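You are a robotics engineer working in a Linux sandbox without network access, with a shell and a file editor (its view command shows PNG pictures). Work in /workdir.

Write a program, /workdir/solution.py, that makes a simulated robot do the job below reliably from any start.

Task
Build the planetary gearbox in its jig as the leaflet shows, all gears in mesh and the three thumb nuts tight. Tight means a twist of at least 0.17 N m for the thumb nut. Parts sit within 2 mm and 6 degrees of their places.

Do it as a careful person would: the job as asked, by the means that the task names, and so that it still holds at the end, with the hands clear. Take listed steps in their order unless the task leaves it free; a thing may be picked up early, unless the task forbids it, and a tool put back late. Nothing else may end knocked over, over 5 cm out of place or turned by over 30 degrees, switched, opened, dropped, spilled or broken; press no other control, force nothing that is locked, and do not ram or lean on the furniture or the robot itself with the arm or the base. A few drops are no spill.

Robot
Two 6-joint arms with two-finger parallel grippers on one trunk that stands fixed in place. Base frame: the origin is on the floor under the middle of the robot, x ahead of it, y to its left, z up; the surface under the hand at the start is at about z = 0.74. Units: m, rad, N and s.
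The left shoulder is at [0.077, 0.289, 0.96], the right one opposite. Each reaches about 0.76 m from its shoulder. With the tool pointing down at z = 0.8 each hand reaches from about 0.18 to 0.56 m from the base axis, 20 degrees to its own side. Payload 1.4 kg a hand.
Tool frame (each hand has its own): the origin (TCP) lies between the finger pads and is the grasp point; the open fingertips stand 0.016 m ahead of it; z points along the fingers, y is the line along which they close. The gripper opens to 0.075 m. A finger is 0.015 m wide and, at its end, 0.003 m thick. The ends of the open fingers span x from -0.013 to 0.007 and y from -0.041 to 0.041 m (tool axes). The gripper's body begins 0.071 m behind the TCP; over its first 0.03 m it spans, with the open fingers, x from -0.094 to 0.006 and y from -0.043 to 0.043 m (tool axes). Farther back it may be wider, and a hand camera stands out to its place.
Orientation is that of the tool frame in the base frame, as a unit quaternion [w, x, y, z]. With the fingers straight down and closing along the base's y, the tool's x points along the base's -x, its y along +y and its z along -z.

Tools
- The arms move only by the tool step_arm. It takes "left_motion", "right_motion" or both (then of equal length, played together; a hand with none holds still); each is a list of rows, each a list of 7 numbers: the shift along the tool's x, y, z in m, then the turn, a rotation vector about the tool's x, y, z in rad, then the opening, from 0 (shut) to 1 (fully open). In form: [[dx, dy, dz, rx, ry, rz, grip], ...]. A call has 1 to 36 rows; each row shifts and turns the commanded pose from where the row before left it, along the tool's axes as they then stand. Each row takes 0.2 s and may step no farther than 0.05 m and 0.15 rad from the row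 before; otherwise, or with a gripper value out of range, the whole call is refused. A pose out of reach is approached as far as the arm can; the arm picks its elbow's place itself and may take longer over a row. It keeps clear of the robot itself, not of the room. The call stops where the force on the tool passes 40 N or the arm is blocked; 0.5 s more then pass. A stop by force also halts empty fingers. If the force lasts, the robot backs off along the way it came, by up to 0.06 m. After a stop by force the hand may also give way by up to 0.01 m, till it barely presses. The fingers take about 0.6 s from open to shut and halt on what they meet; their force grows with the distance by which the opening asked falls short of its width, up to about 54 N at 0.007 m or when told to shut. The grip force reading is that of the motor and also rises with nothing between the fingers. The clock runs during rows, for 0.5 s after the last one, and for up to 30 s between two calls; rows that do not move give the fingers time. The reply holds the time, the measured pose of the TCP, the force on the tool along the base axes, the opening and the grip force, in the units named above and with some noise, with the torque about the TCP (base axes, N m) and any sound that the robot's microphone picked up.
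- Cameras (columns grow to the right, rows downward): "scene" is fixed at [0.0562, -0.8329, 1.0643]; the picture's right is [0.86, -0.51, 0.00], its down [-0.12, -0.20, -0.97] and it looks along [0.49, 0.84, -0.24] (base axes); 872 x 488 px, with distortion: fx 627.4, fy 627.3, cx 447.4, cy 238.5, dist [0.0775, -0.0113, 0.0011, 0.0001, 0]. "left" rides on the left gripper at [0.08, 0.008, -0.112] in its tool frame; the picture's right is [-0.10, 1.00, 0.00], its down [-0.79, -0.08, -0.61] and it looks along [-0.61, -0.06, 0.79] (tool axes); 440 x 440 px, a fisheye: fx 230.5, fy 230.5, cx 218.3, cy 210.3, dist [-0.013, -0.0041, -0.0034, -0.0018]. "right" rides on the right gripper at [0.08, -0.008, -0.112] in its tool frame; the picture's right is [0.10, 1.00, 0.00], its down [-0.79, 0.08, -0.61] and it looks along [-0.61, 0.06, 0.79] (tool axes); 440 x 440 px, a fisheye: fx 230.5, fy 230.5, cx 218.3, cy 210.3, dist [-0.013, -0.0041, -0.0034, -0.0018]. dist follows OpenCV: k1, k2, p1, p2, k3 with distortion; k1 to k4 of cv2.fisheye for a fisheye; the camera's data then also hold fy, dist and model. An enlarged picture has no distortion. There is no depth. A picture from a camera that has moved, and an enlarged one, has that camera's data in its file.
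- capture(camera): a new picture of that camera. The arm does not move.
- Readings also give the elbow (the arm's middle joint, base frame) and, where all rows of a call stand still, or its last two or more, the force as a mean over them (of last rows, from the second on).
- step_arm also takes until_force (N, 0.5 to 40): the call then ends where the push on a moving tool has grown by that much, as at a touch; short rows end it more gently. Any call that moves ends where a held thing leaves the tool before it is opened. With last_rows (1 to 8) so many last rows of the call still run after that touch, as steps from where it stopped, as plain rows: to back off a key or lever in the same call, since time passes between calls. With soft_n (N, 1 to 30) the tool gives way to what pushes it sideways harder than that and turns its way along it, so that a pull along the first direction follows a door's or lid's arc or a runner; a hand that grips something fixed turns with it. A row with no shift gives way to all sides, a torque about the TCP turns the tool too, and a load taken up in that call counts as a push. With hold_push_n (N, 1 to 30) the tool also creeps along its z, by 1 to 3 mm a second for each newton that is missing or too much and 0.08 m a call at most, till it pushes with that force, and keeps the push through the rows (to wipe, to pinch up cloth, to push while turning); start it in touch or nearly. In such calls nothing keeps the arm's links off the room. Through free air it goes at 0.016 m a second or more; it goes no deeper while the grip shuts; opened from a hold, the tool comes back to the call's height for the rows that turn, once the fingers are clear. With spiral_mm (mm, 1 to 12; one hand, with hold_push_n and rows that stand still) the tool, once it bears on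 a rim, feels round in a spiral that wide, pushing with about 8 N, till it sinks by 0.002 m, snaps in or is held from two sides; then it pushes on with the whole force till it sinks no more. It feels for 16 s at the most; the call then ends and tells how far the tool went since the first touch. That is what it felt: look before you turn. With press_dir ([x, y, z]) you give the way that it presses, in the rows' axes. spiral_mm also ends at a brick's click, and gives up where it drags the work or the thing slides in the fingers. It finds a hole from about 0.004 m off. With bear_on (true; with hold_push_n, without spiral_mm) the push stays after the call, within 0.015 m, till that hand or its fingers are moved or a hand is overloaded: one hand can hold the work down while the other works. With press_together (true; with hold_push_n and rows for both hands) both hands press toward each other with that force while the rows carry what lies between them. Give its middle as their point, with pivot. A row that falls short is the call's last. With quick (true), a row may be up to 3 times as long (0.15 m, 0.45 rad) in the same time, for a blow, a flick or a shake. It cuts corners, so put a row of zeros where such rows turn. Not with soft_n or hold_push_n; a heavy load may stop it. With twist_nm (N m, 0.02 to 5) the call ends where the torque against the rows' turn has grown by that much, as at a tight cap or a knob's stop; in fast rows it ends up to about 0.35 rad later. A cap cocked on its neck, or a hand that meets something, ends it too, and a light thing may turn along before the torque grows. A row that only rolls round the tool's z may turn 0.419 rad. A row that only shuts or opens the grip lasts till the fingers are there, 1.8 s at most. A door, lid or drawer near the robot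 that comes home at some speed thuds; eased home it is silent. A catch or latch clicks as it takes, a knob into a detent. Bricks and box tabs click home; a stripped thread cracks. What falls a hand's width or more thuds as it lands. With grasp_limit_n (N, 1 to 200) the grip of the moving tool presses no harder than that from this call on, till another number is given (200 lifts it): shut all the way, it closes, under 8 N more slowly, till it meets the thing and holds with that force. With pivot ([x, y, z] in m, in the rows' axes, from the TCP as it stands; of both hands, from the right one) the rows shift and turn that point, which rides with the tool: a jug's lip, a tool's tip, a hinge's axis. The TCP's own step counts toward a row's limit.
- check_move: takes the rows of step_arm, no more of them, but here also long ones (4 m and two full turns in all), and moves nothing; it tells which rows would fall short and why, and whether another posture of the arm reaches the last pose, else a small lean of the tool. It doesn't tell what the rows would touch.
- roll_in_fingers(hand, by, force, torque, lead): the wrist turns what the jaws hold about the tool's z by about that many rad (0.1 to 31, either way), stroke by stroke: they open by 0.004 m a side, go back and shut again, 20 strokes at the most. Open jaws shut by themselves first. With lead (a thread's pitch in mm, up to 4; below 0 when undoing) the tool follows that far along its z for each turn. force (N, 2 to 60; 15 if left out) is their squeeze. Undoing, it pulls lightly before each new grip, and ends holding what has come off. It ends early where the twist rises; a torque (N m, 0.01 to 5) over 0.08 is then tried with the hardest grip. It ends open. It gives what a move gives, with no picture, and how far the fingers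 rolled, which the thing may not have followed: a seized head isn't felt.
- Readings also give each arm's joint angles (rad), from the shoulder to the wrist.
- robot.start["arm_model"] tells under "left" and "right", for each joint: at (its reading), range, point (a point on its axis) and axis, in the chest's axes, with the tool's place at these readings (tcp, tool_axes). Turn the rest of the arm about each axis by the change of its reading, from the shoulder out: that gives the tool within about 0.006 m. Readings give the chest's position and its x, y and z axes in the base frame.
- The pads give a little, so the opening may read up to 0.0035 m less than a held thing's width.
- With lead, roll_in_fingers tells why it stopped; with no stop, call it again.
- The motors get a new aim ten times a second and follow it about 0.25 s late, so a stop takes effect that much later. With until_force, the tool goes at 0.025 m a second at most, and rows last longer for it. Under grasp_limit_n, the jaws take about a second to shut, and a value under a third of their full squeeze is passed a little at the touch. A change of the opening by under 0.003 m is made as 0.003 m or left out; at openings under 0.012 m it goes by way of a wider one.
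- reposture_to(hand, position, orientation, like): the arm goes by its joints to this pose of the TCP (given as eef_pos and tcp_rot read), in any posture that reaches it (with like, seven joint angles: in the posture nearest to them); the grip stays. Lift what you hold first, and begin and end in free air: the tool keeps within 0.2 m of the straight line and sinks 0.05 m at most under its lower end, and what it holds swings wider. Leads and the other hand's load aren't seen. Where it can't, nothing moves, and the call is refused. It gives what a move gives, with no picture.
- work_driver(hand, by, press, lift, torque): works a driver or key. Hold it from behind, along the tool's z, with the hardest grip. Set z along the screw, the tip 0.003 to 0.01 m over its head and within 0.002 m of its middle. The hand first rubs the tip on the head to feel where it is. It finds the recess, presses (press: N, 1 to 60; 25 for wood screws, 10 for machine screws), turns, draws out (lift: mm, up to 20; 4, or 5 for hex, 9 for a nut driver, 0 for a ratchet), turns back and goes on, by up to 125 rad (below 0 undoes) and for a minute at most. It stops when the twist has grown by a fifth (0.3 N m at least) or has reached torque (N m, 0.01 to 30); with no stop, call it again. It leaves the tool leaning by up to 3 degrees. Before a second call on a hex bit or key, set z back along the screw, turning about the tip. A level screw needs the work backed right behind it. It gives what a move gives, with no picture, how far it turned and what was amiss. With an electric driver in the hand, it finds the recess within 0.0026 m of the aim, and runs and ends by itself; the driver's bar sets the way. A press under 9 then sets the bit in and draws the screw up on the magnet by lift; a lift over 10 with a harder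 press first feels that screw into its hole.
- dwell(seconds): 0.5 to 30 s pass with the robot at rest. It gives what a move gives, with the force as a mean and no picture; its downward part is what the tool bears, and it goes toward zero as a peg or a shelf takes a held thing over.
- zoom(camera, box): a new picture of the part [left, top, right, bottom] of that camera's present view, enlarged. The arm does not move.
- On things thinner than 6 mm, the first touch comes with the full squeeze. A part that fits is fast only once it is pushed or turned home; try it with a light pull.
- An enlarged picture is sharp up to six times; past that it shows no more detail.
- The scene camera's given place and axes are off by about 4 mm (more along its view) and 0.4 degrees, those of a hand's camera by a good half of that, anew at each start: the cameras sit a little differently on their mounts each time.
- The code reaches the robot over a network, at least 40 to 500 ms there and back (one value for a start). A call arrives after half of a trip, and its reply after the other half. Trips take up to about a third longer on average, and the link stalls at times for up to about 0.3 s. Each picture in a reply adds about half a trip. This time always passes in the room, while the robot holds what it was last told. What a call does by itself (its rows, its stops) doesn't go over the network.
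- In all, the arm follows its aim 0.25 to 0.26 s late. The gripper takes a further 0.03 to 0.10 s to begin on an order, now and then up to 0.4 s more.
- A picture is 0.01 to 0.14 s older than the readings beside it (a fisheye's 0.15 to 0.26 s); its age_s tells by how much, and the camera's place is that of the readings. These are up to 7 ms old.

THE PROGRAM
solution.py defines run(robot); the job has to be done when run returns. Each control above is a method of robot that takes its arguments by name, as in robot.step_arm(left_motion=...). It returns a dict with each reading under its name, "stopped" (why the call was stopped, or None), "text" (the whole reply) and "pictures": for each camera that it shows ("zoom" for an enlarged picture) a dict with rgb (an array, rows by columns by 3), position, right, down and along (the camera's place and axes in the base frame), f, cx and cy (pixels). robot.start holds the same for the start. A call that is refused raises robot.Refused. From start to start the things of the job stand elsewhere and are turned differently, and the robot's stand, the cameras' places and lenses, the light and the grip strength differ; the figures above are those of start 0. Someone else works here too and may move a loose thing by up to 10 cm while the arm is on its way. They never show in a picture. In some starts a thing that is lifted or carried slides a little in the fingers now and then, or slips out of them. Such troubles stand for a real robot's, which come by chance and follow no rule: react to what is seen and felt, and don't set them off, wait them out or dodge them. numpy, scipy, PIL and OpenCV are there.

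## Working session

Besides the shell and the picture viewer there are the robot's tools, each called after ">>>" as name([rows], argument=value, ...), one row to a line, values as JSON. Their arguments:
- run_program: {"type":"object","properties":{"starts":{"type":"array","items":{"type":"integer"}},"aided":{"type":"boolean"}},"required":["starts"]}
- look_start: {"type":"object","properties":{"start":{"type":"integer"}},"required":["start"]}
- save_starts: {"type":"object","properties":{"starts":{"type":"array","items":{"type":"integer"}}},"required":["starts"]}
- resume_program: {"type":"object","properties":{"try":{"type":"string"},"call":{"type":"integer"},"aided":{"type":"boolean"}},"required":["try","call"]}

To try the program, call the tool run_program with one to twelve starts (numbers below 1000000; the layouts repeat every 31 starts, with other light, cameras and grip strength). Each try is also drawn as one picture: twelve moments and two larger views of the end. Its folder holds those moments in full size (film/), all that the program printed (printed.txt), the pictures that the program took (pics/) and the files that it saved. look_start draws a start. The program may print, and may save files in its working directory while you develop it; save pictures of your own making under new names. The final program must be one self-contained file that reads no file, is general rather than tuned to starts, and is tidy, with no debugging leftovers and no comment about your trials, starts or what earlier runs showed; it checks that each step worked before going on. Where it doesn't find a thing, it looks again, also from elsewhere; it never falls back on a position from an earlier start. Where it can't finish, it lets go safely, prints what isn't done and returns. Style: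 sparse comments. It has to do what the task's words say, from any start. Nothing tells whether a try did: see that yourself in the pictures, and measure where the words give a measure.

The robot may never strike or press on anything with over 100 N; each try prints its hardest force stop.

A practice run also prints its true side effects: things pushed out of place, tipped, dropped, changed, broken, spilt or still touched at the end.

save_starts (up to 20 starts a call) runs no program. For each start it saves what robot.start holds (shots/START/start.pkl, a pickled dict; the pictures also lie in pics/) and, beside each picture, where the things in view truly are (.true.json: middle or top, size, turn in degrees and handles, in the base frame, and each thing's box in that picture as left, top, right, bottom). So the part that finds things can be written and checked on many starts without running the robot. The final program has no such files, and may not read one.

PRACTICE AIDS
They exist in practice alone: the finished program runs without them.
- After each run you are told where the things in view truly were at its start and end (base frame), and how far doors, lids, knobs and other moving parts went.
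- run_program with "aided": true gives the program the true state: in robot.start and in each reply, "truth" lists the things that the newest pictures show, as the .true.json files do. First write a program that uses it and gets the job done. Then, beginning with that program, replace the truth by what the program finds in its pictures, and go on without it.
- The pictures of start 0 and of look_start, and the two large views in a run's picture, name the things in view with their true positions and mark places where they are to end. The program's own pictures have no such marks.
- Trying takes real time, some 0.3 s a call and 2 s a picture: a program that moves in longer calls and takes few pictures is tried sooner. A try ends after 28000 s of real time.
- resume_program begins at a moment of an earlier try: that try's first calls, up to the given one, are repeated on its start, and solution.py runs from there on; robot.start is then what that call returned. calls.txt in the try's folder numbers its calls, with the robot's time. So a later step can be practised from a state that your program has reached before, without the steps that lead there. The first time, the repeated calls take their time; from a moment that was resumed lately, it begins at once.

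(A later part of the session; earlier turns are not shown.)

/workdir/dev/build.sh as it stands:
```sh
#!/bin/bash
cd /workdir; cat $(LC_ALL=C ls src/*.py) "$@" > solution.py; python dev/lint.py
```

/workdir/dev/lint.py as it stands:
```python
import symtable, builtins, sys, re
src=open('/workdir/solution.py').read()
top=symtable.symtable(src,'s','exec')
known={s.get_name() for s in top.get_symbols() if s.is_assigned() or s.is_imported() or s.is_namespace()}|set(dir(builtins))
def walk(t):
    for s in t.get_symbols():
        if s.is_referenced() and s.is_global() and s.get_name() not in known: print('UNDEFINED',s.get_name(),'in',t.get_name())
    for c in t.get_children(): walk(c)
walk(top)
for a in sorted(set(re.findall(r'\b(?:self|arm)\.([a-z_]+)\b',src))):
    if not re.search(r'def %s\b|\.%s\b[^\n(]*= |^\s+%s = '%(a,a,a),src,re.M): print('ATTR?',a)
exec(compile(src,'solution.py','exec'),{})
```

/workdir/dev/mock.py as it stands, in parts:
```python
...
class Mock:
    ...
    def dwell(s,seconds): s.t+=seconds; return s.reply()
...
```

```bash
cd /workdir; cat src/k_nuts.py dev/hook.py dev/exp9.py
```

```text
# ---------------------------------------------------------------- the thumb nuts

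NUT_SEAT, NUT_WIDTH, NUT_OPEN = 44.6 * MM, 23.4 * MM, 37 * MM
THREAD = 1 * MM / (2 * np.pi)
TWIST_STOP = 0.22      # N m: ends a fast stroke
TIGHT = 0.33           # N m as read, of which up to 0.1 is the joints' friction


def nut_hold(pitch):
    """The tool's pose in a nut's axes with the pads on its knob."""
    R = pointing(0, pitch)
    touch = pad_points() @ R.T
    lift = 4.2 * MM - touch[:, 2].min()
    return pose(R, (-touch[touch[:, 2] + lift < NUT.top, 0].mean(), 0, lift))


class Fitter(Builder):
    def __init__(self, robot):
        super().__init__(robot)
        self.due, self.strokes = [], 0

    def stroke_plan(self, nut):
        """The arm and grasp that turn a nut farthest at a time, and the first and last heading of a stroke."""
        relief, options = self.relief(nut), []
        seated = pose(p=apply(self.jig, np.r_[nut.T[:2, 3], NUT_SEAT]))
        for arm, pitch in itertools.product(self.arms, np.arange(7, 57, 7) * DEG):
            headings = np.arctan2(*(seated[:3, 3] - arm.shoulder)[1::-1]) + np.arange(-104, 105, 4) * DEG
            Ts = seated @ spin(headings) @ nut_hold(pitch)
            ok = (arm.slack(Ts) > 0.12) & (arm.slack(raised(Ts, 0.04)) > 0.04) & [self.leaves_room(arm, T) for T in Ts]
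            ok[ok] = relief.hand_clearance(Ts[ok], NUT_OPEN + 4 * MM) > 1 * MM
            for low, high in np.flatnonzero(np.diff(np.r_[0, ok, 0])).reshape(-1, 2):
                first, last = headings[high - 1], headings[low]
                options.append((first - last - 1.5 * pitch + 0.2 * (arm is self.busy), arm, nut_hold(pitch), first, last))
        if not options:
            raise Trouble('a thumb nut is out of reach')
        return max(options, key=lambda o: o[0])[1:]

    def gauge(self, arm, nut):
        """Sees how high a nut stands on its stud."""
        side = self.observe(arm)
        views = [arm.look(apply(self.jig, nut.middle), 0.022)] + [side] * bool(side)
        covers = [self.hidden(view, arm, [nut], base=True) for view in views]
        starts = [raised(self.jig @ nut.T, h * MM) @ spin(a * DEG) for h in (0.7, -0.7) for a in (0, 9, 17)]
        best = max((fit(views, nut.mesh, T, leeway(0.4, 1, 10, 1.5), (9, 5, 3), covers) for T in starts), key=lambda f: f.score)
        if best.score > 0.3:
            nut.T[2, 3] = np.clip((inv(self.jig) @ best.T)[2, 3], NUT_SEAT - 0.5 * MM, STUD_TOP - 3 * MM)
        return best.score > 0.3

    def tighten(self, arm, axis, room):
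        """Turns a gripped nut in small steps until it is tight; False if it turns freely or the room runs out."""
        twists = []
        for _ in range(min(int(room / (2.5 * DEG)), 24)):
            arm.orbit(axis, -2.5 * DEG, ease=False)
            twists.append((arm.torque + np.cross(arm.pose[:3, 3] - axis, arm.force))[2])
            if min(twists[-2:]) > TIGHT - 0.04 and np.mean(twists[-2:]) > TIGHT and len(twists) > 1:
                return True
            if len(twists) > 5 and np.mean(twists[-3:]) < 0.11:
                break
        return False

    def screw(self, nut):
        """Runs a nut down stroke by stroke and tightens it."""
        arm, hold, first, last = self.stroke_plan(nut)
        middle, down = (first + last) / 2, nut.T[2, 3] < NUT_SEAT + 1 * MM

        def axis():
            return apply(self.jig, nut.T[:3, 3])

        def tool(heading):
            return pose(about(EZ, heading), axis()) @ hold

        def heading():
            return middle + wrap(yaw_of(arm.goal @ inv(hold)) - middle)

        start = min(first, middle + 30 * DEG) if down else first
        arm.opening = NUT_OPEN
        self.travel(arm, raised(tool(start), 0.018))
        while self.strokes < 130:
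            self.strokes += 1
            seen, height = self.gauge(arm, nut), nut.T[2, 3] - NUT_SEAT
            arm.line(tool(start), 0.008, ease=False, until_force=15)
            arm.settle(tool(start), 0.8 * MM, 1.2 * MM)
            arm.grip(0, SQUEEZE)
            if abs(arm.width - NUT_WIDTH) > 3 * MM:
                self.let_go(arm)
                if height > 4.5 * MM and not seen:
                    self.due = []
                    self.lose(nut, axis())
                raise Trouble('a thumb nut cannot be gripped')
            if down and height < 2 * MM and self.tighten(arm, axis(), start - last):
                return self.let_go(arm)
            press = (4 if height > 5 * MM else 1.5) * MM
            arm.orbit(axis(), last - heading(), press, turn=0.145, ease=False, twist_nm=TWIST_STOP)
            nut.T[2, 3] -= 0.8 * THREAD * (start - heading())
            down = bool(arm.stopped) and height < 2.5 * MM
            start = min(first, max(heading(), middle) + 30 * DEG) if down else first
            arm.grip(NUT_OPEN, wait=False)
            arm.line(tool(heading()), ease=False, wait=False)
            arm.orbit(axis(), start - heading(), turn=0.145)
        self.let_go(arm)
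        raise Defeat('a thumb nut does not get tight')

    @staticmethod
    def let_go(arm):
        arm.grip(NUT_OPEN, wait=False)
        arm.line(raised(arm.goal, 0.03), 0.012)

    def attempt(self, step):
        """A nut's step is done once the nut is tight; after the last one, the others are tried again."""
        if not self.due:
            if not super().attempt(step):
                return False
            nuts = [p for p in self.built if p.kind is NUT] if step.kind is NUT else []
            self.due = nuts[::-1] if len(nuts) == KIT[NUT] else nuts[-1:]
        while self.due:
            self.screw(self.due[0])
            self.due.pop(0)
        return True


# ---------------------------------------------------------------- the job

def stand_back(fitter):
    """Puts down whatever is held and takes both hands away."""
    for arm in sorted(fitter.arms, key=lambda arm: arm is not fitter.busy):
        for _ in range(3):
            try:
                if arm.load:
                    fitter.set_down(arm)
                fitter.park(arm, arm.home)
            except Trouble as trouble:
                print('While standing back: %s.' % trouble)


def run(robot):
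    fitter, left = Fitter(robot), list(STEPS)
    try:
        for arm in fitter.arms:
            fitter.learn_arm(arm)
        fitter.survey(KIT)
        while left:
            fitter.put_in(left[0])
            left.pop(0)
        print('The gearbox is built and its thumb nuts are tight.')
    except (Trouble, Defeat) as trouble:
        print('Stopped: %s. Not done: %s.' % (trouble, ', '.join(step.kind.name for step in left)))
    stand_back(fitter)

# ---- development hooks
import pickle, time, os, sys, functools, traceback
NOW=[0.0]; LOG=[]; TRUTH=[]; CALLS=[0]; T0=time.time()
START=int(os.environ.get('MOCK_START') or (os.getcwd().split('start')[-1] if 'start' in os.getcwd() else 0))
def fmt(x):
    if isinstance(x,np.ndarray): return '['+' '.join('%.1f'%v for v in x.ravel())+']'
    if isinstance(x,(float,np.floating)): return '%.2f'%x
    return str(x)
def say(*a):
    with open('trace.txt','a') as f: print('[%6.1f #%d r%d]'%(NOW[0],CALLS[0],time.time()-T0),*[fmt(x) for x in a],file=f)
np.set_printoptions(suppress=True,linewidth=200)
def wrap_(cls,name):
    def deco(f):
        orig=getattr(cls,name)
        setattr(cls,name,lambda *a,**k: f(orig,*a,**k))
    return deco
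@wrap_(Arm,'take')
def _(o,self,reply):
    o(self,reply); NOW[0]=reply['time']
    LOG.append((NOW[0],self.name,self.read,getattr(self,'aim',None),self.force,self.torque,self.width,self.joints))
    if reply['stopped']: say('STOP',reply['stopped'][:130])
    extra=[l[:200] for l in reply['text'].split('\n') if l and l!=reply['stopped'] and not l.startswith(('time','left_','right_','chest','left joints allow','right joints allow'))]
    if extra: say('TEXT',extra)
def slim(v): return {k:x for k,x in v.__dict__.items() if k not in('soft','hand','colours')}
def mm6(d): return np.r_[d[:3]*1e3,d[3:]/DEG]
class Spy:
    def __init__(s,r): s.r=r; s.start=r.start; s.Refused=r.Refused; TRUTH[:]=r.start.get('truth',[])
    def __getattr__(s,n):
        f=getattr(s.r,n)
        def g(**k):
            r=f(**k); CALLS[0]+=1
            if r.get('truth'): TRUTH[:]=r['truth']
            return r
        return g
NV=[0]; LASTVIEW=[None]
def keep(tag,view,bodies=(),**extra):
    os.makedirs('v',exist_ok=True); NV[0]+=1; name='v/%03d_%s'%(NV[0],tag.replace(' ','_'))
    d=slim(view); d['rgb']=cv2.imencode('.png',view.rgb,[cv2.IMWRITE_PNG_COMPRESSION,1])[1]
    names={id(k.mesh):k.name for k in KIT}; names[id(BASE)]='base'
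    pickle.dump(dict(d,bodies=[(names[id(m)],T) for m,T in bodies],time=NOW[0],**extra),open(name+'.pkl','wb'))
    return NV[0]
@wrap_(Arm,'look')
def _(o,self,*a):
    v=o(self,*a); v.arm=self.name; v.width=self.width; LASTVIEW[0]=v; return v
MATCHED=[None]; _match=match
def match(*a):
    MATCHED[0]=_match(*a); return MATCHED[0]
def stack(b): return [(p.kind.name,p.T) for p in b.built]
@wrap_(Scout,'identify')
def _(o,self,arm,view,kind,*a,**k):
    r=o(self,arm,view,kind,*a,**k); b=r or MATCHED[0][0]
    n=keep('id '+kind.name,view,[(kind.mesh,b.T)],ok=bool(r),jig=self.jig,built=stack(self))
    say('identify v%d'%n,kind.name,'OK' if r else 'no','edge',b.score,'col',b.colour,'n %d'%b.count,'tilt %.0f'%(tilt_of(b.T)/DEG),apply(inv(self.jig),apply(b.T,kind.mesh.middle))*1e3,'low %.1f'%(apply(b.T,kind.mesh.points)[:,2].min()*1e3))
    return r
@wrap_(Scout,'scan')
def _(o,self,middle,*a):
    v=o(self,middle,*a); n=keep('scan',v,[(p.mesh,p.T) for p in self.loose],jig=self.jig); say('scan v%d'%n,apply(inv(self.jig),middle)*1e3); return v
KINDS={k.name:k for k in KIT}
def checkpoint(b,tag):
    P=lambda L:[(p.kind.name,p.T) for p in L]
    pickle.dump(dict(jig=b.jig,loose=P(b.loose),built=P(b.built),clutter=b.clutter,arms=[(a.errors,a.seat,a.given_mount,a.lens) for a in b.arms],
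        more=[(a.aim,a.opening,None,a.load and a.load.kind.name,a.in_hand) for a in b.arms],calls=CALLS[0],start=dict(b.robot.start),nv=NV[0]),open('state_%s.pkl'%tag,'wb'))
    say('CHECKPOINT',tag,CALLS[0])
def restore(robot,path,cls):
    S=pickle.load(open('/workdir/runs/'+os.environ.get('MOCK_STATE',path),'rb')); robot.start=S['start']; CALLS[0]=S['calls']
    b=cls(robot); b.jig=S['jig']; b.lay_ground(); b.clutter=S['clutter']
    b.loose=[Part(KINDS[n],T) for n,T in S['loose']]; b.built=[Part(KINDS[n],T) for n,T in S.get('built',[])]
    r=robot.dwell(seconds=0.5)
    for k,a in enumerate(b.arms):
        a.errors,a.seat,a.given_mount,a.lens=S['arms'][k]; a.take(r); a.aim=a.read; a.opening=a.width
        if 'more' in S:
            a.aim,a.opening,_,n,a.in_hand=S['more'][k]; a.load=n and Part(KINDS[n],np.eye(4))
    return b
@wrap_(Handler,'check_load')
def _(o,self,arm,side=None):
    before=arm.in_hand; r=o(self,arm,side); best=MATCHED[0][0]
    n=keep('held '+arm.load.kind.name,LASTVIEW[0],[(arm.load.mesh,best.T)],jig=self.jig,built=stack(self))
    say('held v%d'%n,arm.load.kind.name,'edge',best.score,'width %.1f'%(arm.width*1e3),'change',mm6(between(before,arm.in_hand)))
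    return r
FITS=[]; _fit=fit
def fit(*a):
    f=_fit(*a); FITS.append(f); del FITS[:-8]; return f
_ranged=ranged
def ranged(view,side,mesh,T,cover):
    R=_ranged(view,side,mesh,T,cover); best=max(FITS[-5:],key=lambda f:f.score-8*norm((f.T-T)[:3,3]))
    sight,other=(unit(apply(T,mesh.middle)-v.T[:3,3]) for v in (view,side)); d=apply(best.T,mesh.middle)-apply(T,mesh.middle)
    n=keep('side',side,[(mesh,best.T)],mono=T,cover=cover.astype(np.float16),eye=view.T)
    say(' ranged v%d'%n,'no' if R is T else 'by %.1f'%((R-T)[:3,3]@sight*1e3),'edge',best.score,'n %d'%best.count,'miss %.1f'%(d@unit(np.cross(sight,other))*1e3),'angle %.0f'%(np.arccos(sight@other)/DEG)); return R
@wrap_(Bench,'observe')
def _(o,self,arm):
    r=o(self,arm)
    if not r: say(' NO SIDE VIEW')
    return r
@wrap_(Builder,'on_course')
def _(o,self,arm,target):
    r=o(self,arm,target); say(' on course' if r else ' OFF COURSE',mm6(between(target,nearest_twin(arm.load.kind,inv(self.jig)@arm.pose@arm.in_hand,target)))); return r
@wrap_(Arm,'approach')
def _(o,self,T):
    c=CALLS[0]; o(self,T); say(' approach',mm6(between(T,self.pose)),'calls',CALLS[0]-c)
@wrap_(Arm,'orbit')
def _(o,self,centre,angle,*a,**k):
    y=self.pose; o(self,centre,angle,*a,**k)
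    if angle<0: say(' orbit %.0f got %.0f'%(angle/DEG,wrap(yaw_of(self.pose@inv(y))-angle)/DEG+angle/DEG),mm6(between(self.goal,self.pose))[:3],'F',self.force,'twist %.3f'%(self.torque+np.cross(self.pose[:3,3]-centre,self.force))[2],'w %.1f'%(self.width*1e3))
@wrap_(Fitter,'tighten')
def _(o,self,*a):
    r=o(self,*a); say('TIGHT' if r else 'NOT TIGHT'); return r
@wrap_(Fitter,'stroke_plan')
def _(o,self,nut):
    r=o(self,nut); say('SCREW',r[0].name,'pitch %.0f'%(np.arccos(-r[1][2,2])/DEG),'range %.0f %.0f'%(r[2]/DEG,r[3]/DEG),nut.T[:3,3]*1e3); return r
@wrap_(Bench,'fit_jig')
def _(o,self,arm,view,*a):
    f=o(self,arm,view,*a); n=keep('jig',view,[(BASE,f.T)]+[(p.mesh,f.T@p.T) for p in self.built])
    say('jig v%d'%n,'edge',f.score,'n %d'%f.count,'change',mm6(between(self.jig,f.T))); return f
@wrap_(Builder,'review')
def _(o,self,arm,side):
    o(self,arm,side); S=sum(self.stage(),[])
    if S:
        n=keep('review',LASTVIEW[0],[(p.mesh,self.jig@p.T) for p in self.built],jig=self.jig)
        say('review v%d'%n,*['%s %s'%(p.kind.name[:8],fmt(np.r_[p.T[:3,3]*1e3,yaw_of(p.T)/DEG])) for p in S])
@wrap_(Builder,'mesh_error')
def _(o,self):
    e=o(self); say('mesh error',e/DEG); return e
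@wrap_(Handler,'pick')
def _(o,self,arm,part,hold,width):
    T=part.T@hold; say('PICK',part.kind.name,arm.name,'lean %.0f'%(np.arccos(-T[2,2])/DEG),'in part %.0f'%(np.arccos(-abs(hold[2,2]) if part.kind.flips and hold[2,3]<0 else -hold[2,2])/DEG),'tilt %.0f'%(tilt_of(part.T)/DEG),'w',width*1e3,'slack',arm.slack(T))
    try: r=o(self,arm,part,hold,width)
    except Trouble: say(' NOT PICKED','width %.1f'%(arm.width*1e3)); raise
    say(' picked' if r else ' NOT PICKED','width %.1f'%(arm.width*1e3),mm6(between(part.T@hold,arm.pose)),arm.force); return r
@wrap_(Arm,'lower')
def _(o,self,T,*a):
    s=mm6(between(T,self.pose)); h=o(self,T,*a); say(' lower',s,'->',mm6(between(T,self.pose)),'F',self.force); return h
@wrap_(Builder,'wiggle')
def _(o,self,arm,P,r):
    o(self,arm,P,r); say(' WIGGLE',r*1e3,mm6(between(P@inv(arm.in_hand),arm.pose)),'F',arm.force)
@wrap_(Builder,'choose')
def _(o,self,arm,step,*a):
    g,d=o(self,arm,step,*a); T=self.jig@g@inv(arm.in_hand)
    say(' goal',np.r_[g[:3,3]*1e3,yaw_of(step.kind.upward(g))/DEG],'drop',d*1e3,'lean %.0f'%(np.arccos(-T[2,2])/DEG),'slack',arm.slack(T)); return g,d
@wrap_(Builder,'confirm')
def _(o,self,arm,step,part,goal):
    r=o(self,arm,step,part,goal); T=nearest_twin(part.kind,inv(self.jig)@PLACED[0],goal)
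    say('PLACED' if r else 'MISPLACED',part.kind.name,mm6(between(goal,T))); return r
PLACED=[None]
@wrap_(Handler,'placed')
def _(o,*a):
    PLACED[0]=o(*a); return PLACED[0]
@wrap_(Handler,'set_down')
def _(o,self,arm,*a):
    say('SET DOWN',arm.load.kind.name); return o(self,arm,*a)
@wrap_(Handler,'release')
def _(o,self,arm):
    say(' release tilt %.0f'%(tilt_of(arm.load.kind.upward(arm.pose@arm.in_hand))/DEG),'lean %.0f'%(np.arccos(-arm.pose[2,2])/DEG)); return o(self,arm)
@wrap_(Fitter,'attempt')
def _(o,self,step):
    try: return o(self,step)
    except Trouble as e: say('TROUBLE',e); raise
@wrap_(Fitter,'gauge')
def _(o,self,arm,nut):
    r=o(self,arm,nut); b=max(FITS[-6:],key=lambda f:f.score); n=keep('nut',LASTVIEW[0],[(NUT.mesh,b.T)],jig=self.jig); T=inv(self.jig)@b.T
    say('NUT v%d'%n,b.score,'z %.2f'%(T[2,3]*1e3),(T-nut.T)[:2,3]*1e3,'tilt %.1f'%(tilt_of(T)/DEG),'jig',self.jig[:2,3]*1e3); return r
@wrap_(Builder,'put_in')
def _(o,self,step):
    i=len(self.built); say('=== STEP',i,step.kind.name); o(self,step); checkpoint(self,str(i))
@wrap_(Scout,'survey')
def _(o,self,kinds,near=None):
    say('SURVEY',[k.name for k in kinds] if kinds is not KIT else 'all'); o(self,kinds,near); say('lacking',[(k.name,self.lacking(k)) for k in KIT if self.lacking(k)])
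    if kinds is KIT: checkpoint(self,'s')
real_run=run
def guarded(f,robot):
    try: f(Spy(robot))
    except Exception:
        say('CRASH',traceback.format_exc()); print(traceback.format_exc()[-600:])
    pickle.dump(LOG,open('log.pkl','wb')); say('END cpu',time.process_time())
def main(robot):
    if 'MOCK_STATE' not in os.environ: return real_run(robot)
    b=restore(robot,'',Fitter)
    for step in STEPS[len(b.built):int(os.environ.get('UPTO',99))]: b.put_in(step)
    stand_back(b)
def run(robot): guarded(main,robot)
```

```bash
cd /workdir; sed -i 's/cover=cover.astype(np.float16)/cover=cover.clip(0,9).astype(np.float16)/' dev/hook.py
cat > solution.py <<'EOF'
import time
def run(robot):
    t=time.time()
    for _ in range(3): robot.dwell(seconds=3)
    print('%.0f %.0f'%(t%100000,time.time()%100000))
EOF
```

```text
(no output)
```

>>> run_program(starts=[0], aided=true)

```text
start 0: the program ran to its end; ended at 11 s after 3 calls; force stops 0; side effects: none; picture: runs/017_start0/film.png
truly, at the start (base frame, m): output bearing middle [0.363, -0.307, 0.758], turned -96.0 degrees; output carrier middle [0.615, -0.1, 0.772], turned 86.0 degrees; middle carrier middle [0.48, -0.227, 0.77], turned -110.0 degrees; middle sun gear middle [0.373, 0.047, 0.768], turned 140.0 degrees; input sun gear middle [0.388, -0.019, 0.77], turned 109.0 degrees; planet gear middle [0.445, 0.346, 0.746], turned -27.0 degrees; planet gear middle [0.505, 0.306, 0.76], turned 88.0 degrees; planet gear middle [0.397, 0.248, 0.76], turned 176.0 degrees; planet gear middle [0.384, 0.31, 0.76], turned 31.0 degrees; planet gear middle [0.454, 0.265, 0.76], turned 156.0 degrees; planet gear middle [0.435, 0.132, 0.76], turned 73.0 degrees; ring gear middle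 [0.61, 0.285, 0.764], turned 135.0 degrees; ring gear middle [0.556, 0.119, 0.764], turned -94.0 degrees; gearbox spider middle [0.563, -0.308, 0.767], turned -82.0 degrees; hand crank middle [0.409, -0.158, 0.768], turned 48.0 degrees; thumb nut middle [0.369, -0.39, 0.75], turned 114.0 degrees
truly, at the end (base frame, m): output bearing middle [0.363, -0.307, 0.758], turned -96.0 degrees; output carrier middle [0.615, -0.1, 0.772], turned 86.0 degrees; middle carrier middle [0.48, -0.227, 0.77], turned -110.0 degrees; middle sun gear middle [0.373, 0.047, 0.768], turned 140.0 degrees; input sun gear middle [0.388, -0.019, 0.77], turned 109.0 degrees; planet gear middle [0.445, 0.346, 0.746], turned -27.0 degrees; planet gear middle [0.505, 0.306, 0.76], turned 88.0 degrees; planet gear middle [0.397, 0.248, 0.76], turned 176.0 degrees; planet gear middle [0.384, 0.31, 0.76], turned 31.0 degrees; planet gear middle [0.454, 0.265, 0.76], turned 156.0 degrees; planet gear middle [0.435, 0.132, 0.76], turned 73.0 degrees; ring gear middle [0.61, 0.285, 0.764], turned 135.0 degrees; ring gear middle [0.556, 0.119, 0.764], turned -94.0 degrees; gearbox spider middle [0.563, -0.308, 0.767], turned -82.0 degrees; hand crank middle [0.409, -0.158, 0.768], turned 48.0 degrees; thumb nut middle [0.369, -0.39, 0.75], turned 114.0 degrees
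96030 96036
```

>>> run_program(starts=[1], aided=true)

```text
start 1: the program ran to its end; ended at 12 s after 3 calls; force stops 0; side effects: none; picture: runs/018_start1/film.png
truly, at the start (base frame, m): output bearing middle [0.399, 0.183, 0.758], turned 103.0 degrees; output carrier middle [0.54, -0.098, 0.772], turned 14.0 degrees; middle carrier middle [0.48, -0.177, 0.77], turned -110.0 degrees; middle sun gear middle [0.335, -0.103, 0.753], turned 88.0 degrees; input sun gear middle [0.39, -0.193, 0.77], turned 73.0 degrees; planet gear middle [0.472, 0.384, 0.746], turned -56.0 degrees; planet gear middle [0.448, 0.258, 0.76], turned -79.0 degrees; planet gear middle [0.441, 0.13, 0.76], turned 105.0 degrees; planet gear middle [0.458, 0.201, 0.76], turned 20.0 degrees; planet gear middle [0.37, 0.254, 0.76], turned -5.0 degrees; planet gear middle [0.406, 0.353, 0.76], turned 90.0 degrees; ring gear middle [0.572, 0.378, 0.762], turned 94.0 degrees; ring gear middle [0.556, 0.169, 0.764], turned -94.0 degrees; gearbox spider middle [0.563, -0.258, 0.767], turned -82.0 degrees; hand crank middle [0.367, 0.036, 0.768], turned 161.0 degrees; thumb nut middle [0.444, -0.287, 0.761], turned -70.0 degrees
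truly, at the end (base frame, m): output bearing middle [0.399, 0.183, 0.758], turned 103.0 degrees; output carrier middle [0.54, -0.098, 0.772], turned 14.0 degrees; middle carrier middle [0.48, -0.177, 0.77], turned -110.0 degrees; middle sun gear middle [0.335, -0.103, 0.753], turned 88.0 degrees; input sun gear middle [0.39, -0.193, 0.77], turned 73.0 degrees; planet gear middle [0.472, 0.384, 0.746], turned -56.0 degrees; planet gear middle [0.448, 0.258, 0.76], turned -79.0 degrees; planet gear middle [0.441, 0.13, 0.76], turned 105.0 degrees; planet gear middle [0.458, 0.201, 0.76], turned 20.0 degrees; planet gear middle [0.37, 0.254, 0.76], turned -5.0 degrees; planet gear middle [0.406, 0.353, 0.76], turned 90.0 degrees; ring gear middle [0.572, 0.378, 0.762], turned 94.0 degrees; ring gear middle [0.556, 0.169, 0.764], turned -94.0 degrees; gearbox spider middle [0.563, -0.258, 0.767], turned -82.0 degrees; hand crank middle [0.367, 0.036, 0.768], turned 161.0 degrees; thumb nut middle [0.444, -0.287, 0.761], turned -70.0 degrees
96060 96068
```

```bash
cd /workdir; dev/build.sh dev/hook.py dev/exp9.py; wc -l solution.py; rm -rf src_019; cp -r src src_019; df -h /workdir | tail -1
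```

```text
2169 solution.py
/dev/vda        252G  4.3G   77G   6% /
```

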